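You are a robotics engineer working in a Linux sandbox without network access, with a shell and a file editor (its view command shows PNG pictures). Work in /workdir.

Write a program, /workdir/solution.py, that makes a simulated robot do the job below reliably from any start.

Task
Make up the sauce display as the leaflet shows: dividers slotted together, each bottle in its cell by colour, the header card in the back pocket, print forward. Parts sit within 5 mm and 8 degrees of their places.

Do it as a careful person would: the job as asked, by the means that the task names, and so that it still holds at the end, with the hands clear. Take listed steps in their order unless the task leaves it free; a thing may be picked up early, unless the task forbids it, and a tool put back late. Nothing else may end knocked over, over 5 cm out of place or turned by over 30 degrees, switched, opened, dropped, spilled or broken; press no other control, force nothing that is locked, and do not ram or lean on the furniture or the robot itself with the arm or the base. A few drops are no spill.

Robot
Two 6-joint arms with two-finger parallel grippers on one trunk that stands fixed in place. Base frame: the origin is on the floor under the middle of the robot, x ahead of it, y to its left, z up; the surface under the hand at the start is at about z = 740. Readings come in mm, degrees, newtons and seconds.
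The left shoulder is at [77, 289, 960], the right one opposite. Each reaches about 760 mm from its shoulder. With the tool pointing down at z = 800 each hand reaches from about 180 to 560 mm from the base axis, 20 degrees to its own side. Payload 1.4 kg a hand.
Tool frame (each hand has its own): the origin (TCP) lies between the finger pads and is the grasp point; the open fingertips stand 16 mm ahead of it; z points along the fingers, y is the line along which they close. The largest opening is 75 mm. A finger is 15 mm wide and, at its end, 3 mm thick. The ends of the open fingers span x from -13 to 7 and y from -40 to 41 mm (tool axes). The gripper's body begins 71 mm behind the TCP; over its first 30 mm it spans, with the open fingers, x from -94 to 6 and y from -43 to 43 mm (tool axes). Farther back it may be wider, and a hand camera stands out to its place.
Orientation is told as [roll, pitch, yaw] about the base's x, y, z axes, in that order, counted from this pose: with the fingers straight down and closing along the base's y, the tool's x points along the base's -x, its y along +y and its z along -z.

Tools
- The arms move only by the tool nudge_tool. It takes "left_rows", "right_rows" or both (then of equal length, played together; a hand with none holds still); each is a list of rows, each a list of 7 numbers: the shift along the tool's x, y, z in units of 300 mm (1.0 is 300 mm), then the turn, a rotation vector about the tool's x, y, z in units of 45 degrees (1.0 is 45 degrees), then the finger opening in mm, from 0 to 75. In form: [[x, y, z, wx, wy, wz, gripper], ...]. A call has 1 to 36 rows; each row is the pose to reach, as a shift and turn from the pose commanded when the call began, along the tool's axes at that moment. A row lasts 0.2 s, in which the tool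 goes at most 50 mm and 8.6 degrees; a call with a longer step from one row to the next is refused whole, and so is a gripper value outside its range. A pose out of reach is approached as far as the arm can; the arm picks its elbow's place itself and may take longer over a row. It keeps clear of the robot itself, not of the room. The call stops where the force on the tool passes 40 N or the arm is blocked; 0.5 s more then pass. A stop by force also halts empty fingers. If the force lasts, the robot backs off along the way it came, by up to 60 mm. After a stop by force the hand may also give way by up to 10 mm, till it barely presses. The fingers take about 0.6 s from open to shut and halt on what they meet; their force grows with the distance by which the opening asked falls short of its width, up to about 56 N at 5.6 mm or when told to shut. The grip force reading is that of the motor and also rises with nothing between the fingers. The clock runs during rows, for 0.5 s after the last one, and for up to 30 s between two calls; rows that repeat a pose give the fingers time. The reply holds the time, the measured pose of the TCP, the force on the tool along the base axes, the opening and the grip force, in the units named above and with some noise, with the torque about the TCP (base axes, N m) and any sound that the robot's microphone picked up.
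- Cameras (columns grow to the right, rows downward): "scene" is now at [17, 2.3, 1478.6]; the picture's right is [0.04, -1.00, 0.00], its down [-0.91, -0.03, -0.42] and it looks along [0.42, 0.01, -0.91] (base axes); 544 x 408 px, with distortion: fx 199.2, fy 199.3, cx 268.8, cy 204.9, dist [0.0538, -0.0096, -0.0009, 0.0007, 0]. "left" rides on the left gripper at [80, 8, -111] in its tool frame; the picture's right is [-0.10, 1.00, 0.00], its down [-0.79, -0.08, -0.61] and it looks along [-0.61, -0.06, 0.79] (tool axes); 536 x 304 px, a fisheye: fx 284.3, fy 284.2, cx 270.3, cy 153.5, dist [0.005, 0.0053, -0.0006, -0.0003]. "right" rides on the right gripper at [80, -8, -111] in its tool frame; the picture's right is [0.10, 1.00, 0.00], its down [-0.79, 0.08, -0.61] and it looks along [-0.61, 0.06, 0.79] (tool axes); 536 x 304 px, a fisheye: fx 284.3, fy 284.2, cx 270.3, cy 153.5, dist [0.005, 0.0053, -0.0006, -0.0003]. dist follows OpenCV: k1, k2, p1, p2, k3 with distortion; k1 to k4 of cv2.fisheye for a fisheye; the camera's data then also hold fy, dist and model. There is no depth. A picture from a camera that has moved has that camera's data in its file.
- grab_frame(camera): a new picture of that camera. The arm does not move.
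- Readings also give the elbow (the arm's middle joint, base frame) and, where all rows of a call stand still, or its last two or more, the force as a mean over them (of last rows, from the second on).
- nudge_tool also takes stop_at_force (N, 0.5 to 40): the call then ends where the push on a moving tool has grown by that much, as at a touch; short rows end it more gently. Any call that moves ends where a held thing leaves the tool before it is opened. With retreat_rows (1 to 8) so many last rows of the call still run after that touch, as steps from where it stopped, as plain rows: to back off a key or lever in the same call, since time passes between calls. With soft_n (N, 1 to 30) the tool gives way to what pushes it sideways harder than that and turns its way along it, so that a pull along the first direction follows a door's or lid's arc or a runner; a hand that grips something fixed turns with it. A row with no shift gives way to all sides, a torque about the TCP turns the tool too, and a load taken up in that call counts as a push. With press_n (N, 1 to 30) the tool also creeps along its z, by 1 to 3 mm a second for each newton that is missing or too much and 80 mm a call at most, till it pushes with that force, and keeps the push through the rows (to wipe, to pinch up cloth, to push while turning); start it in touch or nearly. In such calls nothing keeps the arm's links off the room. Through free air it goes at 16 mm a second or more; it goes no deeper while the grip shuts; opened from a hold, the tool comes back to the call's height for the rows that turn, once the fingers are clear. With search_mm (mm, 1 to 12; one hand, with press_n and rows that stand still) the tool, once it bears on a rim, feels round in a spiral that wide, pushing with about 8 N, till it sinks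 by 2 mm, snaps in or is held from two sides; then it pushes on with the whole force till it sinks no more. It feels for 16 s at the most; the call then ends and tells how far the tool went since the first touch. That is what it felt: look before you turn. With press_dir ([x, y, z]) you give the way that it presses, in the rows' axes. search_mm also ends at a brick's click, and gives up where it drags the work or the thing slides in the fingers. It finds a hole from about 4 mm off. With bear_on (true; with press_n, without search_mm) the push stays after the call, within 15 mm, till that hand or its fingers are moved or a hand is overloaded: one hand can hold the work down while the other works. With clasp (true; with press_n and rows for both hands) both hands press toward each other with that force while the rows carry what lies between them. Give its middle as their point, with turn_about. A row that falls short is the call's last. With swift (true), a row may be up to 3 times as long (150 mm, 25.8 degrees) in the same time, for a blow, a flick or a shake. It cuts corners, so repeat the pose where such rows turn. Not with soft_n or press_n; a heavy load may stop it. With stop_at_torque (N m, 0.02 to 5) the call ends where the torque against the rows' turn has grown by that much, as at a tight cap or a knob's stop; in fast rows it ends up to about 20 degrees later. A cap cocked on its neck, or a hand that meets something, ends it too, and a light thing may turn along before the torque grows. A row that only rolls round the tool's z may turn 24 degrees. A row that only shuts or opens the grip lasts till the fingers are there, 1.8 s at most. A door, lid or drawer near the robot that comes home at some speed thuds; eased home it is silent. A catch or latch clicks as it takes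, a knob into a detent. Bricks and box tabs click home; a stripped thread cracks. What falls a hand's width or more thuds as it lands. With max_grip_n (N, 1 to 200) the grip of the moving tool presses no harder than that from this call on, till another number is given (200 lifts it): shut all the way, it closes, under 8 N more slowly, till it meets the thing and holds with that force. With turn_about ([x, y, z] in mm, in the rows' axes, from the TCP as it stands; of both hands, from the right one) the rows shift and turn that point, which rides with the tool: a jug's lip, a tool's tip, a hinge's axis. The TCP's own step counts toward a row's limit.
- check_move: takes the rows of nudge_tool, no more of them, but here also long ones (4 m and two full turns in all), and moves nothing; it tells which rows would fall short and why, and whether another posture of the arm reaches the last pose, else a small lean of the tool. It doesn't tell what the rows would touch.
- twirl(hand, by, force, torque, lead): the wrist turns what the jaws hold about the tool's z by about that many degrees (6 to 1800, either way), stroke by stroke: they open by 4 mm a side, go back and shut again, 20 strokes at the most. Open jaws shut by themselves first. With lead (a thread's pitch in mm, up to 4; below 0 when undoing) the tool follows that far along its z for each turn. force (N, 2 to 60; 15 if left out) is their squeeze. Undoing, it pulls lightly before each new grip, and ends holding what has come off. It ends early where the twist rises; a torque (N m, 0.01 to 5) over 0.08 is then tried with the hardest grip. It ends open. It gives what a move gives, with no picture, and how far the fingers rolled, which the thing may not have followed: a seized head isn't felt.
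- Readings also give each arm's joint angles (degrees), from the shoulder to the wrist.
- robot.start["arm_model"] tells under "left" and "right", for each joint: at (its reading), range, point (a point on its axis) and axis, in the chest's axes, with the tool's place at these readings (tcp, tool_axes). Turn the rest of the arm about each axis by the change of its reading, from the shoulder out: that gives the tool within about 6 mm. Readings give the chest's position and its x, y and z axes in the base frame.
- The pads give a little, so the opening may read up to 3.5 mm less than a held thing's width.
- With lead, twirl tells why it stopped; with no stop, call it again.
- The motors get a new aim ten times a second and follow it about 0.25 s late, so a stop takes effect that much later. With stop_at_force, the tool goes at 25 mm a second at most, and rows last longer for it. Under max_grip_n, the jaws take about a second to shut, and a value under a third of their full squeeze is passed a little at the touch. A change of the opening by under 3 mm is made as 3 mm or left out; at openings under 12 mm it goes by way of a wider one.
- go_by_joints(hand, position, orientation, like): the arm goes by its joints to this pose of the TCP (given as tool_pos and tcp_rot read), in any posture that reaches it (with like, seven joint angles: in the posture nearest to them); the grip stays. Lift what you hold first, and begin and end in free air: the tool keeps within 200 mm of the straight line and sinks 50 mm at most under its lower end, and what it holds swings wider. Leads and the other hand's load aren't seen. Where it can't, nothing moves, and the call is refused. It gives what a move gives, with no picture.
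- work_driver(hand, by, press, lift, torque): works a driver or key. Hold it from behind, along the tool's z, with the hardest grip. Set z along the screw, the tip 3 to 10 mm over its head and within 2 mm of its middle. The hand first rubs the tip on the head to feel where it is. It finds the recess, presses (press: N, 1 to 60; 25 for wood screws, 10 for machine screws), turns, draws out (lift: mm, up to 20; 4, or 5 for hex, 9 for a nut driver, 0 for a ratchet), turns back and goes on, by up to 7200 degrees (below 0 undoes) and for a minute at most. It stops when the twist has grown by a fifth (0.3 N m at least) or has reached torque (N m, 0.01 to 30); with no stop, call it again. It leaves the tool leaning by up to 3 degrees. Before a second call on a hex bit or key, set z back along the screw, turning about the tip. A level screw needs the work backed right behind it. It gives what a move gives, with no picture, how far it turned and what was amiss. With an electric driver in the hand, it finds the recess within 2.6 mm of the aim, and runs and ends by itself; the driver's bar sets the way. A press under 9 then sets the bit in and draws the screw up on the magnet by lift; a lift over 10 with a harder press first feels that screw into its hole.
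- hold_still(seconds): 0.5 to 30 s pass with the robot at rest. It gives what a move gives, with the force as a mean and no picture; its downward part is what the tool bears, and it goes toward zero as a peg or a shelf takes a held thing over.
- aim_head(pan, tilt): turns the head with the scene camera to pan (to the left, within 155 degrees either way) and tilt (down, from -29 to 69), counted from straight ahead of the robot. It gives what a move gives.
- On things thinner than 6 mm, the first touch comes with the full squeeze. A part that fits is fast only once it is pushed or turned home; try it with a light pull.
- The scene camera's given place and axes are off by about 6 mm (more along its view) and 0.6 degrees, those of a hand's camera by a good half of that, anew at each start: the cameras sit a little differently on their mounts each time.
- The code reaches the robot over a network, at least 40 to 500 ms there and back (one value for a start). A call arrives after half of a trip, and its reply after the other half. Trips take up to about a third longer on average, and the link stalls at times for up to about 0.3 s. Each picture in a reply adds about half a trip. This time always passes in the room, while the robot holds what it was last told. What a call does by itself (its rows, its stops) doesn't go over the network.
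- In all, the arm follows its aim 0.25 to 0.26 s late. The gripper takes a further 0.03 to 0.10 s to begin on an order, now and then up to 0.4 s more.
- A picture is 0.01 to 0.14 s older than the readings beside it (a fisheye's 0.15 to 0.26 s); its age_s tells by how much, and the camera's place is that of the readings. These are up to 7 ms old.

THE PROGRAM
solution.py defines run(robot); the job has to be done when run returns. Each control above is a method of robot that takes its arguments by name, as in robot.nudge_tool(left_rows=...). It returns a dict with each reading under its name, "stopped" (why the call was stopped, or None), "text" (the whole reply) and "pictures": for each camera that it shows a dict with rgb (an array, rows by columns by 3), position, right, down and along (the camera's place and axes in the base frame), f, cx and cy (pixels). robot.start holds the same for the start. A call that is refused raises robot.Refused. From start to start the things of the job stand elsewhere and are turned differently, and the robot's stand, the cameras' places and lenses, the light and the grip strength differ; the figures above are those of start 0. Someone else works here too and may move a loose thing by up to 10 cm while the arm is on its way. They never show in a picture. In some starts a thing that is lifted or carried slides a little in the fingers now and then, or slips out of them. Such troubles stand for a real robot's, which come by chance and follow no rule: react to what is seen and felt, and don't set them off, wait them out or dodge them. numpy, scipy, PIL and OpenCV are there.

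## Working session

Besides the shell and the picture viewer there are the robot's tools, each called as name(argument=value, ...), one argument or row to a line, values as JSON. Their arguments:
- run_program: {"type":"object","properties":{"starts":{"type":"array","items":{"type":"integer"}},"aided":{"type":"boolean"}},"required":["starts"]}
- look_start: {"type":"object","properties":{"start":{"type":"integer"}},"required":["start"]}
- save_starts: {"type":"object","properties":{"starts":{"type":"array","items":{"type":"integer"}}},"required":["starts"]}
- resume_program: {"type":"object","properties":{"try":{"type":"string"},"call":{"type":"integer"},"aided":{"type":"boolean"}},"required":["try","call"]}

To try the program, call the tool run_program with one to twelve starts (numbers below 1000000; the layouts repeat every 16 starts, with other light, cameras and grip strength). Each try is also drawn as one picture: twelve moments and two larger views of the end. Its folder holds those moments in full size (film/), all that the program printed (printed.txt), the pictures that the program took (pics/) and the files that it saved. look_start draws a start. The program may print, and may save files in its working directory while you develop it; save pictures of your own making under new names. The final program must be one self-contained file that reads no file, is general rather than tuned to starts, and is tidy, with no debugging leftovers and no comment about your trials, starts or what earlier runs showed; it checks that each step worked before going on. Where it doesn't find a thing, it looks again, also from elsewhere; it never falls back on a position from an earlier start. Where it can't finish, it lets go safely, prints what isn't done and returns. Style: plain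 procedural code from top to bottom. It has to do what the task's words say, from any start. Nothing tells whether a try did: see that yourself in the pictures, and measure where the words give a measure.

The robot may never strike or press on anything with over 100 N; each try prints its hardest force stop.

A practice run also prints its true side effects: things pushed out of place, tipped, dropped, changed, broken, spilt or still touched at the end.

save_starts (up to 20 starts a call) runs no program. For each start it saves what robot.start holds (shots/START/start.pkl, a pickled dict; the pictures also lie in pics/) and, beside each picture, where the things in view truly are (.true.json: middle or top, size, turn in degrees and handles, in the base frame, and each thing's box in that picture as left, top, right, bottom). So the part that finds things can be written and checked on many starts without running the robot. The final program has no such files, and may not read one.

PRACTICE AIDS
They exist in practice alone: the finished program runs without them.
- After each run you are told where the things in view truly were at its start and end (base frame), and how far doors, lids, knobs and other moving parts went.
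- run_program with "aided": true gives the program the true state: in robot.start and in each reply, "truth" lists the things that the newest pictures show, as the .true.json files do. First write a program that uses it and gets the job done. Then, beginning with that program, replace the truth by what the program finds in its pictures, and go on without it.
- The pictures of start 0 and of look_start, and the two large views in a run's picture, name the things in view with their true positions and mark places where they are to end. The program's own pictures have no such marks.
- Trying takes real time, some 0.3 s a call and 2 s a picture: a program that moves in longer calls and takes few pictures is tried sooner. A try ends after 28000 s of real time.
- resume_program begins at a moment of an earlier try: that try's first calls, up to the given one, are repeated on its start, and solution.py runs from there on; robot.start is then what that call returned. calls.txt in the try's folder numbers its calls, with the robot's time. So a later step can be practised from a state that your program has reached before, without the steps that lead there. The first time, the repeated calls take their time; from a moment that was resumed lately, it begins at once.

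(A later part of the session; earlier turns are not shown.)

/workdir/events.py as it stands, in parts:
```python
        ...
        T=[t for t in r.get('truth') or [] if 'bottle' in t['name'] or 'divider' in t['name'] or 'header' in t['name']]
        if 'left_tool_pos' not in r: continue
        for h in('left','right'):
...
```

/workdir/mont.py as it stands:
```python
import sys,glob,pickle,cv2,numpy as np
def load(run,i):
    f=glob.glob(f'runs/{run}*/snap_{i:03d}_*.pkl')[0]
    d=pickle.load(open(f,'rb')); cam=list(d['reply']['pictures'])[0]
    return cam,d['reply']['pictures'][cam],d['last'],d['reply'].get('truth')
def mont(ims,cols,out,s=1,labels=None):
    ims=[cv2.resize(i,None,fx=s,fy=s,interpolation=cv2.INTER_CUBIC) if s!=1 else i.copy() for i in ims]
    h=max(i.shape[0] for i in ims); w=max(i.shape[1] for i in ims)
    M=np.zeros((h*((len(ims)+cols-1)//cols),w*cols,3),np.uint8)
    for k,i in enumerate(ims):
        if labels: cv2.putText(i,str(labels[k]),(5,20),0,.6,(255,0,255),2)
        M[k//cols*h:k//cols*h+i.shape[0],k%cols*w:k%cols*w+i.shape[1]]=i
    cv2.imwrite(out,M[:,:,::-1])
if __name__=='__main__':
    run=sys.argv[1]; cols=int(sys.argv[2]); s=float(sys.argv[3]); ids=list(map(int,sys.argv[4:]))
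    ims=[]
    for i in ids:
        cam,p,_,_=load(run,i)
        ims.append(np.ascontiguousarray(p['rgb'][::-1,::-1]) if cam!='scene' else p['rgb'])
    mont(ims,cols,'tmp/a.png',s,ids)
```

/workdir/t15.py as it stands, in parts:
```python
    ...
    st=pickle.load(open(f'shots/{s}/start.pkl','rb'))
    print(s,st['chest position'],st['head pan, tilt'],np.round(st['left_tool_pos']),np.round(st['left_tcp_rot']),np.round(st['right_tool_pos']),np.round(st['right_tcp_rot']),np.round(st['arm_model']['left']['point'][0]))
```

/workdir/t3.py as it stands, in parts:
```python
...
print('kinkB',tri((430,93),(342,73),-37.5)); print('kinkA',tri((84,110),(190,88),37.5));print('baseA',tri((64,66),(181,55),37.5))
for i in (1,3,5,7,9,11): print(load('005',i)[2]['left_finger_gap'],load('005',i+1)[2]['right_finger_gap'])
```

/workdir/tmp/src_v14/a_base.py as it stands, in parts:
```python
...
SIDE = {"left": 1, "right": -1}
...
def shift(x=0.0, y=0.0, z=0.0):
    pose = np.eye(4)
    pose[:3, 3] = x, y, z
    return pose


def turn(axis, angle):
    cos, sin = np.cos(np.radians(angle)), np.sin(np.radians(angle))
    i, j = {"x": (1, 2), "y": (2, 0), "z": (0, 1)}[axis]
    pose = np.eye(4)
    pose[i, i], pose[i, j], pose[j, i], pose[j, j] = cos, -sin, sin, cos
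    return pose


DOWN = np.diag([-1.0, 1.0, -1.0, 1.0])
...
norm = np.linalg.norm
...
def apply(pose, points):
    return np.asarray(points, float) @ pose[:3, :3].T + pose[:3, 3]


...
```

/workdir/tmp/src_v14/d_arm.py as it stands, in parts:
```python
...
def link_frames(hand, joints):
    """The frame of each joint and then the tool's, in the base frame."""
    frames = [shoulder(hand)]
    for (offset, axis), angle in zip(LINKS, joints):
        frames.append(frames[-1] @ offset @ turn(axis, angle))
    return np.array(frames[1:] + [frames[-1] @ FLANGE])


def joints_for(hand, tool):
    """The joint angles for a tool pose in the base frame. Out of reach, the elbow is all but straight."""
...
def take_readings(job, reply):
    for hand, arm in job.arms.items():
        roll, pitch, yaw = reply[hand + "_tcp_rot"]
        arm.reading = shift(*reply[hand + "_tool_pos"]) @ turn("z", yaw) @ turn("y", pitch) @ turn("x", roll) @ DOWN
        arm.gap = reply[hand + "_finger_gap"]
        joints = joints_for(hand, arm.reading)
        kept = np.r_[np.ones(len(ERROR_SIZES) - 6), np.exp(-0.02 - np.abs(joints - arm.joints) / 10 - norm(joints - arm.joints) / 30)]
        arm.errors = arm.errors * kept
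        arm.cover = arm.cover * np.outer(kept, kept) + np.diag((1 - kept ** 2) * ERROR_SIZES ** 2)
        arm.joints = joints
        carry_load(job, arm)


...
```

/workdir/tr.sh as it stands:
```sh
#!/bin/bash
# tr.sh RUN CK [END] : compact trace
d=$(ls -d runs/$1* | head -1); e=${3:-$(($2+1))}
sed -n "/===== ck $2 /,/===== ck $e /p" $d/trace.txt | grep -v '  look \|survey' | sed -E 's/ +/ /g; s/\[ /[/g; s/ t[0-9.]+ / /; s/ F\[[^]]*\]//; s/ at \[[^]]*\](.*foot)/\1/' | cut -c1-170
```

```bash
cd /workdir; python3 - <<'E'
import pickle,re
for s in (48,49,56,62):
    log,_=pickle.load(open(f'runs/015_start{s}/log.pkl','rb')); c=0
    for n,name,k,r in log:
        if name=='nudge_tool' and 'out of reach' in r['text']:
            c+=1
            if c<3:
                h='left' if 'left_rows' in k else 'right'
                print(s,n,len(k[h+'_rows']),r[h+'_joint angles'],[l[:260] for l in r['text'].split('\n') if 'out of reach' in l])
E
./tr.sh 015_start48 2 | sed -n '1,/TROUBLE/p' | tail -8
```

```text
48 85 7 [61.1, 23.7, 0.0, 94.4, 46.7, 113.2, 56.8] ['left hand out of reach, approached as far as the arm can: row 4 (row 4: the arm would meet the other arm; short by 26.0 mm and 0.0 degrees)']
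48 89 5 [61.1, 23.6, 0.0, 94.4, 46.7, 113.2, 56.8] ['left hand out of reach, approached as far as the arm can: row 1 (row 1: the arm would meet the other arm; short by 13.0 mm and 0.0 degrees)']
49 80 15 [59.2, 42.0, 0.0, 65.2, 57.1, 111.8, 54.7] ['right hand out of reach, approached as far as the arm can: row 13 (row 13: the arm would meet the other arm; short by 11.0 mm and 0.0 degrees)']
49 144 14 [56.9, 36.8, 0.0, 62.6, 64.9, 111.6, 52.0] ['right hand out of reach, approached as far as the arm can: row 12 (row 12: the arm would meet the other arm; short by 13.0 mm and 0.0 degrees)']
56 107 14 [58.2, 53.1, 0.0, 49.0, 61.4, 117.8, 56.7] ['right hand out of reach, approached as far as the arm can: row 11 (row 11: the arm would meet the other arm; short by 7.0 mm and 0.0 degrees)']
56 145 14 [58.5, 54.8, 0.0, 46.3, 62.5, 118.4, 57.0] ['right hand out of reach, approached as far as the arm can: row 11 (row 11: the arm would meet the other arm; short by 6.0 mm and 0.0 degrees)']
62 79 14 [52.7, 36.3, 0.0, 76.6, 40.3, 120.2, 45.5] ['left hand out of reach, approached as far as the arm can: row 13 (row 13: the arm would meet the other arm; short by 5.0 mm and 0.0 degrees)']
62 112 14 [52.8, 36.2, 0.0, 77.5, 39.8, 119.9, 45.5] ['left hand out of reach, approached as far as the arm can: row 12 (row 12: the arm would meet the other arm; short by 4.0 mm and 0.0 degrees)']
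[79] part short divider L29/0.79 R0/0.00 foot [92.4 195.5 37.3] up [0.5 -0.6] yaw -0 est-true [-0.4 0.2 0.3] tilt 1 yaw 0.0
[79] -- set_in
[79] -- show_load
[80] L n7 lag [0.3 -0.5 4.2 -0. -0.3 0. ] gap 2.5 foot [43.7 208.5 153. ]
[81] L n14 lag [-1.4 -0. 1.9 -0.2 -0.2 0.2] gap 2.5 foot [-157.2 -15.6 105.8]
[82] L n5 lag [1. -2.3 -1.6 -0.1 -0.2 0.1] gap 2.5 foot [-135.4 -56.8 39.1]
[84] part short divider L22/0.86 R57/0.77 foot [-136.2 -55. 36.3] up [0.6 -0.7] yaw -0 est-true [0.2 0.6 0.3] tilt 1 yaw 0.0
[85] TROUBLE a move ended early: out of reach
```

```bash
cd /workdir; cat > t34.py <<'E'
from dev import *
def rd(r,hand):
    roll,pitch,yaw=r[hand+'_tcp_rot']; return shift(*r[hand + "_tool_pos"]) @ turn("z", yaw) @ turn("y", pitch) @ turn("x", roll) @ DOWN
def skel(h,T):
    F=link_frames(h,joints_for(h,T)); L=lambda a,b:np.linspace(a,b,30)
    return dict(fore=L(F[2,:3,3],F[3,:3,3]),wr=L(F[3,:3,3],F[4,:3,3]),body=L(F[4,:3,3],apply(T,(-44,0,-71))),fing=L(apply(T,(-44,0,-71)),T[:3,3]),cam=apply(T,[(80,8*SIDE[h],-111)]))
def dists(r):
    a,b=skel('left',rd(r,'left')),skel('right',rd(r,'right'))
    return {(i,j):cdist(a[i],b[j]).min() for i in a for j in b}
hit,free=[],[]
for d in sorted(glob.glob('runs/01[25]*')):
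    log,_=pickle.load(open(d+'/log.pkl','rb'))
    for n,name,k,r in log:
        if name=='nudge_tool' and norm(np.subtract(r['left_tool_pos'],r['right_tool_pos']))<330:
            (hit if 'meet the other' in r['text'] else free).append((d[5:],n,dists(r),rd(r,'left'),rd(r,'right'),r['left_finger_gap'],r['right_finger_gap']))
pickle.dump((hit,free),open('tmp/meet.pkl','wb'))
last=None
for d,n,x,*_ in hit:
    t=sorted(x.items(),key=lambda kv:kv[1])[:5]; s=' '.join(f'{a}-{b}:{v:.0f}' for (a,b),v in t)
    if last is None or abs(t[0][1]-last)>1.5: print(d,n,s)
    last=t[0][1]
print(len(free))
for k in free[0][2]:
    if k[0]<=k[1]: print(k,round(min(min(x[k],x[k[::-1]]) for _,_,x,*_ in free)),end='; ')
E
python3 t34.py
```

```text
015_start48 85 body-fore:148 wr-fore:148 fing-fore:160 fore-fore:163 body-wr:171
015_start49 80 fore-wr:146 fore-body:146 fore-fore:159 fore-fing:168 wr-body:187
015_start49 144 fore-body:160 fore-wr:163 fore-fing:164 wr-body:193 wr-fing:193
015_start56 107 fore-wr:147 fore-body:148 fore-fore:159 body-fing:172 fing-fing:172
015_start56 145 fore-wr:143 fore-body:144 fore-fore:154 body-fing:169 fing-fing:169
015_start62 79 body-fore:159 wr-fore:162 fing-fore:163 fing-body:170 fing-fing:170
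015_start62 112 body-fore:161 wr-fore:163 fing-fore:166 fing-body:173 fing-fing:173
2404
('fore', 'fore') 140; ('fore', 'wr') 136; ('wr', 'wr') 171; ('body', 'fore') 141; ('body', 'wr') 151; ('body', 'body') 136; ('body', 'fing') 136; ('body', 'cam') 186; ('fing', 'fore') 161; ('fing', 'wr') 151; ('fing', 'fing') 136; ('cam', 'fore') 218; ('cam', 'wr') 236; ('cam', 'fing') 170; ('cam', 'cam') 251; 
```

```bash
cd /workdir; cat > t35.py <<'E'
from dev import *
hit,free=pickle.load(open('tmp/meet.pkl','rb'))
H={(d,n) for d,n,*_ in hit}
free=[f for f in free if not any((f[0],f[1]-k) in H for k in range(8)) and min(f[2].values())<200]
L=lambda a,b:np.linspace(a,b,25)
def pts(h,T):
    F=link_frames(h,joints_for(h,T))
    return dict(e=F[2,:3,3],w4=F[3,:3,3],w5=F[4,:3,3],w6=apply(F[4],(40,0,0)),tcp=T[:3,3],b=apply(T,(-44,0,-71)),ax=apply(T,(-44,0,0)),cam=apply(T,(80,8*SIDE[h],-111)),t166=apply(T,(0,0,-166)),t100=apply(T,(0,0,-100)))
P=lambda f:(pts('left',f[3]),pts('right',f[4]))
hit=[hit[0]]+[b for a,b in zip(hit,hit[1:]) if b[0]!=a[0] or norm(a[3]-b[3])+norm(a[4]-b[4])>4]
PH,PF=list(map(P,hit)),list(map(P,free)); print(len(PH),len(PF))
def d(p,A,B):
    l,r=p; return min(cdist(L(*[l[k] for k in A]),L(*[r[k] for k in B])).min(),cdist(L(*[l[k] for k in B]),L(*[r[k] for k in A])).min())
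for A in (('e','w4'),('e','w5'),('e','w6'),('e','t166'),('w4','w4'),('w5','w5')):
    for B in (('w4','tcp'),('w5','tcp'),('w5','b'),('t166','tcp'),('w5','w5'),('e','w5'),('e','w4')):
        h=np.array([d(p,A,B) for p in PH]); f=np.sort([d(p,A,B) for p in PF])
        if h.std()<7: print(A,B,h.round().astype(int),'sd %.1f'%h.std(),'free',f[:3].round(),(f<h.max()).sum())
E
python3 t35.py; grep -h "meet" runs/015*/calls.txt | head -3 | cut -c1-200
```

```text
7 925
('e', 'w4') ('w5', 'b') [148 146 160 148 144 159 161] sd 6.9 free [141. 143. 153.] 8
('e', 'w4') ('t166', 'tcp') [177 167 175 164 161 173 175] sd 5.7 free [163. 166. 175.] 3
('e', 'w5') ('w5', 'b') [137 141 154 142 138 151 153] sd 6.9 free [128. 133. 139.] 14
('e', 'w5') ('t166', 'tcp') [169 161 172 158 154 169 172] sd 6.7 free [156. 159. 159.] 9
('e', 'w6') ('w4', 'tcp') [142 144 160 149 144 154 156] sd 6.5 free [129. 133. 136.] 32
('e', 'w6') ('w5', 'b') [125 133 147 137 133 139 141] sd 6.7 free [119. 128. 129.] 18
('e', 'w6') ('t166', 'tcp') [159 155 165 152 148 157 160] sd 5.1 free [150. 153. 155.] 40
('e', 'w6') ('e', 'w4') [150 152 160 157 154 159 161] sd 4.0 free [137. 138. 139.] 16
('e', 't166') ('e', 'w4') [174 167 175 164 159 173 175] sd 5.8 free [143. 146. 151.] 17
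('w5', 'w5') ('w4', 'tcp') [191 207 207 205 202 200 205] sd 5.2 free [159. 159. 161.] 250
('w5', 'w5') ('w5', 'tcp') [191 206 207 204 201 200 205] sd 5.0 free [159. 159. 161.] 235
('w5', 'w5') ('t166', 'tcp') [195 210 207 208 206 200 205] sd 4.8 free [159. 159. 161.] 217
```

```bash
cd /workdir; cat > tr.sh <<'E'
#!/bin/bash
# tr.sh RUN FROM TO : compact trace between call numbers;  tr.sh RUN : plans and troubles
d=$(ls -d runs/$1* | head -1)
if [ -z "$2" ]; then grep 'TROUBLE\|=====' $d/trace.txt | sed -E 's/ real.*//; s/===== //' | cut -c1-90 | tr '\n' ';'; echo; exit; fi
awk -v a=$2 -v b=$3 '{n=substr($1,2)+0} n>=a && n<=b' $d/trace.txt | grep -v '  look \|survey' | sed -E 's/ +/ /g; s/\[ /[/g; s/ t[0-9.]+ / /; s/ F\[[^]]*\]//; s/ at \[[^]]*\](.*foot)/\1/; s/(lag \[[^ ]+ [^ ]+ [^ ]+) [^]]*\]/\1]/; s/(short|long) divider|header card//; s/est-true/e/' | cut -c1-${W:-190}
E
./tr.sh 015_start56; ./tr.sh 015_start62;  ./tr.sh 015_start53;  ./tr.sh 015_start54
```

```text
[30] ck 1 long divider;[67] ck 2 short divider;[107] TROUBLE a move ended early: out of reach;[145] TROUBLE a move ended early: out of reach;[180] TROUBLE the part has slid in the fingers;[250] ck 3 short divider;[300] ck 4 short divider;[345] ck 5 short divider;[348] TROUBLE no such part is to be seen;[354] TROUBLE no such part is to be seen;[360] TROUBLE no such part is to be seen;[366] TROUBLE no such part is to be seen;[372] TROUBLE no such part is to be seen;[378] TROUBLE no such part is to be seen;[378] TROUBLE too many mishaps;
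[28] ck 1 long divider;[66] ck 2 short divider;[79] TROUBLE a move ended early: out of reach;[112] TROUBLE a move ended early: out of reach;[194] ck 3 short divider;[241] ck 4 short divider;[314] ck 5 short divider;[388] ck 6 yellow;[429] ck 7 green;[470] ck 8 green;[511] ck 9 red;[552] ck 10 red;[593] ck 11 yellow;[633] ck 12 green;[674] ck 13 green;[716] ck 14 red;[758] ck 15 red;[799] ck 16 header card;[822] TROUBLE a move ended early: stopped in row 7 (left hand): the held thing left the to;[894] TROUBLE the part does not go in;[942] TROUBLE a move ended early: stopped in row 2 (right hand): the held thing left the t;[962] TROUBLE no such part is to be seen;[978] TROUBLE no such part is to be seen;[994] TROUBLE no such part is to be seen;[994] TROUBLE too many mishaps;
[30] ck 1 long divider;[68] ck 2 short divider;[117] ck 3 short divider;[164] ck 4 short divider;[210] ck 5 short divider;[256] ck 6 yellow;[297] ck 7 green;[340] ck 8 green;[381] ck 9 red;[424] ck 10 red;[464] ck 11 yellow;[504] ck 12 green;[544] ck 13 green;[586] ck 14 red;[626] ck 15 red;[666] ck 16 header card;
[29] ck 1 long divider;[70] ck 2 short divider;[116] ck 3 short divider;[164] ck 4 short divider;[209] ck 5 short divider;[255] ck 6 yellow;[298] ck 7 green;[337] ck 8 green;[378] ck 9 red;[420] ck 10 red;[460] ck 11 yellow;[501] ck 12 green;[541] ck 13 green;[582] ck 14 red;[622] ck 15 red;[663] ck 16 header card;
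```

```bash
cd /workdir; ./tr.sh 015_start56 174 215 | grep -v TRUTH; echo; ./tr.sh 015_start62 802 850 | grep -v TRUTH
```

```text
[174] R n4 at [57.6 -192.6 79. ] lag [0.5 0. -3.9] gap 29.7 
[175] R n3 at [60.7 -194.7 69.4] lag [0.8 -0.1 -3.2] gap 29.7 
[176] R n3 at [64.6 -194.5 65.1] lag [0.5 -0.6 -3.3] gap 29.7 
[177] R n2 at [65.8 -195.3 64.4] lag [-0.7 0.3 -2.6] gap 2.5 
[178] R n6 at [64.4 -196.2 94. ] lag [1.5 1. 7.2] gap 2.5 
[180] part  R4/1.00 L5/1.00 R4/1.00 L5/1.00 R4/1.00 L5/1.00 R4/0.75 L5/0.40 R3/0.67 L6/0.50 R4/1.00 L16/0.75 foot [92.6 -196.5 14.8] up [-0.2 0.6] yaw 0 e [-0.5 -0.2 -20.2] tilt 1 yaw 0.0
[180] TROUBLE the part has slid in the fingers
[183] -- put_back
[183] -- lower
[185] part  R5/0.80 L10/0.60 R4/1.00 L12/0.67 R4/1.00 L5/1.00 R6/0.83 L5/0.40 R3/0.67 L6/0.50 R4/1.00 L16/0.75 foot [92.7 -196.6 14.9] up [-0.1 0.6] yaw -0 e [-0.4 -0.2 -20.1] tilt 1 yaw 0.0
[186] R n3 lag [-0. 0.3 -1.6] gap 2.5 foot [96.7 -194.2 18.6]
[188] part  NO R10/0.80 L7/0.14 R10/0.80 L7/0.14 R10/1.00 L1/1.00 R10/0.90 L5/0.20 R9/0.89 L10/0.50 R11/0.82 L7/0.14 foot [96.2 -193.3 18.6] up [-0.7 -0. ] yaw 0 e [-0.2 0.6 -20.4] tilt 0 ya
[189] R n4 lag [-0.7 0.1 -4.9] gap 2.5 foot [97.4 -192.9 13.5]
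[190] R n3 lag [-1. 0.1 -4.4] gap 2.5 foot [97.7 -193.1 7.9]
[191] R n3 lag [-1.3 0.1 -5.] gap 2.5 foot [98.1 -192.9 3.7]
[193] part  NO R0/0.00 L8/0.75 R0/0.00 L8/0.75 R0/0.00 L11/0.82 R0/0.00 L7/0.71 R0/0.00 L8/0.75 R0/0.00 L8/0.62 foot [98. -192.7 3.9] up [-1. -0.3] yaw 0 e [-0.6 0.1 -20.1] tilt 0 yaw 0.0
[193] -- let_go
[194] R n2 at [67.5 -193.3 81.7] lag [-0.8 0.1 -4.3] gap 18.5 
[195] R n7 at [67.9 -194.4 122.8] lag [-0. 1. 3.8] gap 18.5 
[195] -- look_round
[196] R n5 at [34.8 -193.4 180.2] lag [-4. 0.5 2.2] gap 74.8 
[197] R n20 at [-34.9 -230.8 158.8] lag [-0.6 -0.7 2.5] gap 74.8 
[198] part  NO R73/0.42 foot [98. -192.7 3.9] up [-1. -0.3] yaw 0 e [0.4 0.1 -2.1] tilt 5 yaw 0.0
[199] R n20 at [15.1 -325.4 184.6] lag [0.6 -1.7 0.7] gap 74.8 
[200] part  R63/0.46 foot [97.8 -192.6 4.1] up [-1. 0.] yaw 0 e [0.2 0.4 -1.9] tilt 5 yaw 0.0
[200] plan  right cost 3.70 hold [0. -30. 59.] tilt 34 angle 0 skew 0 part [97.8 -192.6 4.1] seat [0. -70.8 9.5]
[200] -- take
[201] R n8 at [34.5 -194.1 115.3] lag [-1.8 1.3 -3.] gap 29.7 
[202] part  NO R40/0.25 foot [97.8 -192.6 4.1] up [-1. 0.] yaw 0 e [0.2 0.4 -1.9] tilt 5 yaw 0.0
[203] part  NO L8/1.00 foot [97.8 -192.6 4.1] up [-1. 0.] yaw 0 e [0.2 0.4 -1.9] tilt 5 yaw 0.0
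[204] R n4 at [44.5 -192.4 89.4] lag [0.7 1.4 -2.1] gap 29.7 
[205] part  NO R6/0.00 foot [97.8 -192.6 4.1] up [-1. 0.] yaw 0 e [0.2 0.4 -1.9] tilt 5 yaw 0.0
[206] part  NO L8/1.00 foot [97.8 -192.6 4.1] up [-1. 0.] yaw 0 e [0.2 0.4 -1.9] tilt 5 yaw 0.0
[207] R n4 at [59.1 -192.2 75.3] lag [0.3 0.8 -3.4] gap 29.7 
[208] R n3 at [63.9 -193. 66.7] lag [-0.2 1. -2.7] gap 29.7 
[209] R n3 at [66.4 -192.2 63.1] lag [0.1 0.5 -3.3] gap 29.7 
[210] R n2 at [68.3 -193.8 62.7] lag [-1.8 2. -2.9] gap 2.5 
[211] R n6 at [67.4 -194.5 94.2] lag [0.9 0.8 5.4] gap 2.5 
[213] part  NO R3/0.67 L1/1.00 R3/0.67 L1/1.00 R3/0.67 L1/1.00 R3/0.67 L6/0.33 R3/0.67 L7/0.43 R2/1.00 L11/0.55 foot [97.1 -196.3 35.4] up [-1. 0.7] yaw -0 e [-0.5 0.2 -1.6] tilt 1 yaw 0.0
[213] -- set_in
[213] -- show_load
[214] R n7 lag [-4.4 0.3 3.4] gap 2.5 foot [57.5 -220.1 152.5]
[215] R n13 lag [-3.2 0.2 0.4] gap 2.5 foot [-132. 0. 81.2]

[802] plan  left cost 2.67 hold [0. 80. 157.] tilt 89 angle 0 skew 24 part [125. 0. 6.] seat [51.2 0. 9.5]
[802] -- watch
[803] R n24 at [-35. -134.5 267.7] lag [1. 1.6 -0.9] gap 75.0 
[803] -- take
[803] aid cost 1.59 tilt 89 skew 20
[804] L n31 at [103.4 138.4 163.3] lag [1.3 -2.7 0.8] gap 49.9 
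[805] part  L102/0.75 foot [124.8 -1.7 5.8] up [0.2 -0.1] yaw 90 e [0. -1.8 0.3] tilt 0 yaw -90.0
[806] L n4 at [114.7 109.5 163.4] lag [2.1 -2.2 0.9] gap 49.9 
[807] part  L102/0.83 foot [124.6 -2. 5.7] up [0.3 -0.2] yaw 90 e [0.1 -2.3 0.2] tilt 0 yaw -90.0
[808] L n4 at [125. 90.6 163. ] lag [0.9 -1.6 1.1] gap 49.9 
[809] L n3 at [126.7 84.3 162.4] lag [1.3 -2. 1.7] gap 49.9 
[810] L n3 at [129.3 78.3 164.2] lag [1.5 -2. 0.4] gap 49.9 
[811] R n21 at [108.6 -137.2 236.5] lag [-0.8 -2.3 -3.4] gap 49.9 
[812] R n5 at [108.8 -137.9 169.2] lag [-0.6 -1.5 -5.9] gap 49.9 
[813] part  R59/0.61 foot [124.4 -2.4 5.7] up [0.4 -0.2] yaw 90 e [0. -2.7 0.2] tilt 0 yaw -90.0
[814] R n4 at [115.6 -118.4 160.4] lag [0.9 1.5 -3.3] gap 49.9 
[815] part  R67/0.87 foot [124.5 -0.5 5.6] up [0.5 -0.2] yaw 90 e [0.3 -0.8 0.1] tilt 0 yaw -90.0
[816] R n4 at [124. -94.9 162.4] lag [1.3 1.7 -2.9] gap 49.9 
[817] R n3 at [128.9 -88.4 162.2] lag [-0.6 2.9 -2.7] gap 49.9 
[818] R n3 at [128.4 -80.8 161.7] lag [0.1 2.1 -2.] gap 49.9 
[819] L n2 at [126.8 76.6 164. ] lag [4. -0.3 0.6] gap 21.1 
[820] R n2 at [127.4 -79.9 161.8] lag [1.2 1.3 -2.1] gap 18.4 
[821] L n10 at [119.2 77.1 238.2] lag [7.3 -0.8 10.7] gap 18.3 
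[821] R n10 at [120. -80.6 237.2] lag [7.2 0.7 9.7] gap 15.1 
[821] -- hand_over
[822] TROUBLE a move ended early: stopped in row 7 (left hand): the held thing left the tool; the commanded pose is now the measured one
[825] -- put_back
[825] -- set_in
[826] L n3 lag [4. 0.3 -3.3] gap 3.4 foot [78.1 6.6 96.1]
[826] -- lower
[828] part  NO L6/0.00 R32/0.03 L6/0.00 R32/0.09 L5/0.20 R22/0.41 L5/0.20 R24/0.21 L4/0.00 R31/0.10 L6/0.33 R25/0.36 foot [78.1 6.6 96.1] up [0.7 -0.2] yaw 89 e [5.3 4.2 -1.4] tilt 0 yaw -95
[829] L n8 lag [5.9 0.9 -12.6] gap 3.4 foot [82.7 5.4 94.4]
[830] L n5 lag [0.1 0.6 16.5] gap 3.3 foot [74.6 6.2 97.1]
[831] L n4 lag [3.2 1. -3.5] gap 3.4 foot [79.5 5.4 96.5]
[831] -- lower
[833] part  NO L6/0.00 R32/0.06 L6/0.00 R32/0.09 L6/0.17 R32/0.22 L5/0.20 R22/0.36 L4/0.00 R29/0.14 L5/0.20 R30/0.07 foot [79.5 5.4 96.5] up [0.4 -0. ] yaw 89 e [5.1 4.3 -2. ] tilt 1 yaw -96
[834] L n8 lag [6. 1.2 -12.3] gap 3.4 foot [82.2 5.6 94.4]
[835] L n5 lag [0.4 1.1 16.8] gap 3.3 foot [73.2 6.3 96.6]
[836] L n4 lag [3.5 0.8 -2.6] gap 3.4 foot [78.4 5.8 95.5]
[836] -- lower
[838] part  NO L6/0.00 R32/0.06 L6/0.17 R31/0.06 L5/0.40 R32/0.09 L5/0.20 R32/0.09 L4/0.25 R23/0.17 L6/0.17 R25/0.36 foot [78.4 5.8 95.5] up [0.8 -0.1] yaw 89 e [5.7 4.6 -2. ] tilt 0 yaw -96
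[839] L n8 lag [5.8 2.5 -11.8] gap 3.4 foot [83.4 6.1 93.7]
[840] L n8 lag [7.8 4.2 -18.6] gap 3.6 foot [85. 5.3 90.4]
[841] L n8 lag [10.6 5.3 -18.9] gap 3.4 foot [82.3 6.6 80.8]
[843] part  L7/0.14 R31/0.10 L6/0.17 R33/0.03 L6/0.83 R25/0.48 L6/0.67 R32/0.22 L6/0.50 R24/0.67 L6/0.83 R24/0.62 foot [78.1 8.6 65.8] up [-0.5 -0.5] yaw 84 e [2.3 10.9 -22.7] tilt 4 yaw -96
[844] L n8 lag [17.8 6.2 -19.3] gap 7.3 foot [86.4 5.4 58.2]
[845] L n7 lag [17.9 8.6 -16.9] gap 12.2 foot [97.4 3.1 48.5]
[846] L n3 lag [17.9 8.5 -21.1] gap 12.0 foot [98.3 3.1 47.6]
[847] L n10 lag [0.7 0.6 21.6] gap 11.2 foot [82. 5.9 90.6]
[848] L n5 lag [2.3 0.3 1.9] gap 11.2 foot [89.2 5.7 91.6]
[848] -- lower
[850] part  NO L34/0.09 R35/0.00 L34/0.09 R35/0.09 L46/0.15 R40/0.42 L45/0.13 R40/0.40 L50/0.16 R57/0.30 L49/0.16 R60/0.28 foot [89.2 5.7 91.6] up [1. -0.4] yaw 89 e [10.8 3. -8.9] tilt 2 ya
```

```bash
cd /workdir; python3 - <<'E'
import pickle,re
for s,ns in ((62,range(819,824)),(53,range(683,692)),(54,range(680,690))):
    log,_=pickle.load(open(f'runs/015_start{s}/log.pkl','rb'))
    for n,name,k,r in log:
        if n in ns and name=='nudge_tool' and min(r['left_finger_gap'],r['right_finger_gap'])<30: print(s,n,[(a,len(b)) if 'rows' in a else (a,b) for a,b in k.items()],r['clock'],r['left_finger_gap'],r['left_gripper_force'],r['right_finger_gap'],r['right_gripper_force'],r['left_wrist_force'],r['right_wrist_force'])
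E
./tr.sh 015_start54 685 741 | grep -v TRUTH | cut -c1-150; ./tr.sh 015_start53 688 741 | grep  'part\|plan\|aid'
```

```text
62 819 [('left_rows', 2), ('max_grip_n', 10)] 1358.0 21.1 7.9 49.9 0.1 [0.1, 0.6, 1.0] [-0.8, -1.1, -0.2]
62 820 [('right_rows', 2), ('max_grip_n', 10)] 1361.3 21.3 8.0 18.4 7.4 [0.1, 1.5, 1.1] [0.6, -1.3, -0.1]
62 821 [('left_rows', 10), ('right_rows', 10)] 1364.5 18.3 9.2 15.1 14.2 [2.3, 2.5, -1.2] [-1.5, -1.7, -1.7]
62 822 [('left_rows', 8), ('right_rows', 8)] 1367.3 3.0 48.3 13.0 15.8 [-7.9, 3.2, -1.0] [4.9, -2.1, -0.8]
53 686 [('left_rows', 2), ('max_grip_n', 10)] 1054.9 9.7 13.6 50.0 0.1 [-2.3, 1.5, -0.6] [-2.3, 0.0, 0.2]
53 687 [('right_rows', 2), ('max_grip_n', 10)] 1058.9 9.0 13.4 9.0 10.1 [-2.1, 1.5, 0.6] [1.6, -0.4, 0.5]
53 688 [('left_rows', 10), ('right_rows', 10)] 1061.5 8.0 8.3 8.2 6.7 [4.3, 1.6, -0.2] [1.4, -1.0, 0.0]
53 689 [('left_rows', 7), ('right_rows', 7)] 1064.0 4.7 7.5 3.4 13.0 [5.1, 0.7, 1.0] [-1.2, -0.8, 0.2]
53 690 [('left_rows', 2), ('max_grip_n', 30)] 1065.5 3.2 25.4 4.3 13.6 [-3.0, 0.9, -1.5] [1.1, -0.5, -0.6]
53 691 [('right_rows', 2)] 1066.8 2.4 27.2 49.8 0.0 [2.5, 0.5, 0.4] [1.1, 0.4, 0.7]
54 683 [('left_rows', 2), ('max_grip_n', 10)] 1149.7 16.7 9.3 49.8 0.1 [-7.6, 2.3, 1.7] [-2.9, -0.7, 0.1]
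54 684 [('right_rows', 2), ('max_grip_n', 10)] 1152.5 16.7 10.0 22.4 7.5 [0.6, 0.6, 0.3] [-3.1, -1.7, 0.3]
54 685 [('left_rows', 10), ('right_rows', 10)] 1155.7 16.0 9.1 20.5 6.5 [0.2, 0.4, -1.7] [0.0, -0.6, -0.9]
54 686 [('left_rows', 7), ('right_rows', 7)] 1158.3 3.0 19.2 18.2 8.7 [4.4, 0.3, 0.2] [1.5, -1.1, -0.9]
54 687 [('left_rows', 2), ('max_grip_n', 30)] 1159.9 2.7 31.0 19.0 11.4 [-0.7, 1.3, -2.3] [0.7, -1.1, -1.1]
54 688 [('right_rows', 2)] 1161.2 2.3 30.5 49.8 0.0 [1.4, 0.6, 0.0] [5.8, 0.9, -0.2]
54 689 [('right_rows', 6)] 1163.0 2.3 30.0 49.8 0.1 [1.4, 0.1, -0.4] [0.6, 1.0, -1.0]
[685] L n10 at [121.8 79.1 238.4] lag [3.3 -1.2 9.6] gap 16.0 
[685] R n10 at [124.6 -77.6 237.6] lag [3. 0.8 8.4] gap 20.5 
[685] -- hand_over
[686] L n7 lag [0.3 -2.4 4.1] gap 3.0 foot [72.6 3.6 99.3]
[686] R n7 at [65.9 -76.8 254.1] lag [8.5 -3.2 4.6] gap 18.2 
[687] L n2 lag [2.4 -2.8 4.1] gap 2.7 foot [68.2 3.8 99.4]
[688] R n2 at [75.3 -81.3 255.3] lag [-1.2 1.2 3.8] gap 49.8 
[689] R n6 at [43. -146.1 257.2] lag [-1.2 -1.7 3.1] gap 49.8 
[689] -- watch
[690] R n21 at [-66.8 -163.9 291.8] lag [-2.1 -0.7 2.7] gap 74.9 
[692] part  R184/0.96 L45/0.91 foot [73.5 1.9 97.8] up [-0.4 0.1] yaw 91 e [0.7 1. -0.7] tilt 0 yaw -89.0
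[692] -- set_in
[693] L n4 lag [-1.7 -1.8 4.8] gap 2.3 foot [48.9 2. 90.6]
[693] -- lower
[695] part  R160/0.93 L44/0.89 foot [48.7 1.7 90.7] up [0.9 -0.1] yaw 91 e [0.1 0.6 -0.8] tilt 1 yaw -89.0
[696] L n3 lag [-0.3 -1.6 5.7] gap 2.3 foot [46.8 0.4 84. ]
[697] L n3 lag [0.3 -0.9 -3.3] gap 2.3 foot [50.6 -1.4 87.9]
[698] L n3 lag [1.6 -0.9 -1.3] gap 2.3 foot [47.3 0.5 80.1]
[700] part  R160/0.93 L43/0.91 foot [47.5 0.2 80.3] up [-0.1 -0.2] yaw 90 e [0.4 0.9 -1.2] tilt 0 yaw -90.0
[701] L n3 lag [-0.2 -0.5 -4.2] gap 2.3 foot [52.1 -1.1 78. ]
[702] L n3 lag [-0.2 -0.6 0.4] gap 2.3 foot [48.3 0.9 71. ]
[703] L n3 lag [0.4 -1.1 -2.3] gap 2.3 foot [49. -0. 68.5]
[704] L n3 lag [0.9 0.1 -1.1] gap 2.3 foot [49.8 -1.1 62.2]
[705] L n3 lag [1.5 1.3 -1.2] gap 2.3 foot [51.2 -1.7 56.9]
[706] L n3 lag [1.3 1. -6.1] gap 2.3 foot [54.2 0.4 56.3]
[707] L n3 lag [1.4 0.9 -11.3] gap 2.3 foot [54.4 0.3 56. ]
[708] L n3 lag [2. 0.5 -16.2] gap 2.3 foot [54.9 0.4 55.7]
[709] L n8 lag [0.7 0.6 8.6] gap 2.3 foot [50.7 0.4 101.7]
[710] L n3 lag [0.5 0.4 3.2] gap 2.3 foot [46.4 0.1 92.1]
[710] -- lower
[712] part  R161/0.93 L43/0.95 foot [46.2 -0.3 92.6] up [0.6 0. ] yaw 90 e [0.1 0.7 -1. ] tilt 1 yaw -90.0
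[713] L n3 lag [0.4 0.1 2.6] gap 2.3 foot [48.4 0.3 87.6]
[714] L n3 lag [0.4 0.3 -1.9] gap 2.3 foot [50.2 -0.1 86.5]
[715] L n3 lag [-0.1 0.2 -4.3] gap 2.3 foot [50.8 0.3 83.4]
[717] part  R161/0.92 L43/0.95 foot [51. 0.1 83.7] up [-0.6 -0.1] yaw 90 e [1. 1. -0.8] tilt 1 yaw -90.0
[718] L n3 lag [-0.2 0.5 -4.1] gap 2.3 foot [49.1 -1.4 78.5]
[719] L n3 lag [0.1 0.2 -1.6] gap 2.3 foot [48.2 0.5 70.4]
[720] L n3 lag [0.5 0.3 -0.7] gap 2.3 foot [49.4 0.2 63.8]
[721] L n3 lag [0.8 0.1 -2.8] gap 2.3 foot [52.9 0.8 60.2]
[722] L n3 lag [0.1 0.4 -3.9] gap 2.3 foot [53.4 -1. 56.1]
[723] L n3 lag [-0.3 0.3 -3.7] gap 2.3 foot [52.4 -0.5 50.7]
[724] L n3 lag [-0.5 0.6 1.] gap 2.3 foot [51.8 0.4 40.2]
[725] L n4 lag [0.7 -0.1 -4.3] gap 2.3 foot [51.5 1.1 36.2]
[726] L n4 lag [0.1 -0.2 -5.1] gap 2.3 foot [52. 1.2 27.7]
[727] L n4 lag [0.4 -0. -3.5] gap 2.3 foot [52. 1.2 16.7]
[728] L n3 lag [0.5 -0.2 -4.] gap 2.3 foot [51.6 1.3 11.4]
[729] L n3 lag [0.3 -0. -7.9] gap 2.3 foot [52.8 0.9 9.6]
[731] part  R133/0.82 L45/0.87 foot [52.6 0.3 9.4] up [-0.7 -0.3] yaw 90 e [0.6 0.9 -1.1] tilt 1 yaw -90.0
[731] -- let_go
[732] L n2 at [50.8 80.3 163.2] lag [0.3 -0.1 -3.8] gap 24.3 
[733] L n7 at [49.5 81. 201.7] lag [1.2 -0.7 6.5] gap 24.3 
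[735] part  R133/0.86 L61/0.95 foot [53.4 0.2 9.1] up [-1.6 -0.1] yaw 90 e [0.9 1. -0.4] tilt 1 yaw -90.0
[735] -- withdraw
[736] L n4 at [48. 80.9 223.8] lag [1.4 0.1 7.9] gap 24.3 
[737] L n31 at [-363.1 530.7 280.3] lag [-1.7 -1.1 0.] gap 24.3 
[738] R n23 at [-370.1 -539.9 283.7] lag [-1.6 0.3 -0.8] gap 74.9 
[741] end real 1469s
[696] part  R155/0.94 L39/1.00 foot [72.9 5.7 94. ] up [-0.5 -0.1] yaw 91 e [0.1 1.6 -1.5] tilt 0 yaw -89.0
[699] part  R129/0.92 L38/1.00 foot [47.2 2.5 91.2] up [0.9 -0.5] yaw 90 e [-0.3 0.8 -1.3] tilt 1 yaw -90.0
[703] part  R129/0.85 L38/1.00 foot [49.2 0.9 77.6] up [-0.2 -0.2] yaw 90 e [-0.2 0.6 -0.9] tilt 0 yaw -90.0
[719] part  R124/0.84 L38/1.00 foot [53.4 0.2 8.4] up [0. -0.2] yaw 90 e [0.4 1.9 -1.1] tilt 0 yaw -90.0
[723] part  R127/0.83 L68/1.00 foot [53.2 -0.1 8.6] up [-0.2 -0.2] yaw 90 e [0.9 1.7 -0.9] tilt 0 yaw -90.0
```

```bash
cd /workdir; ls; wc -l src/*
```

```text
ba.py
build.py
dev.py
ed.py
events.py
geo0.py
kin.py
lib0.py
model0.py
mont.py
pics
reach1.py
runs
shots
solution.py
src
start0
t1.py
t10.py
t11.py
t12.py
t13.py
t14.py
t15.py
t16.py
t17.py
t18.py
t19.py
t2.py
t20.py
t21.py
t22.py
t23.py
t24.py
t25.py
t26.py
t27.py
t28.py
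t29.py
t3.py
t30.py
t31.py
t32.py
t33.py
t34.py
t35.py
t4.py
t5.py
t6.py
t7.py
t8.py
t9.py
tmp
tr.sh
up.py
vis0.py
   94 src/a_base.py
  127 src/b_model.py
  195 src/c_vision.py
  120 src/d_arm.py
  185 src/e_look.py
  166 src/f_move.py
   96 src/g_station.py
  124 src/h_plan.py
  308 src/i_job.py
  108 src/z_dev.py
 1523 total
```

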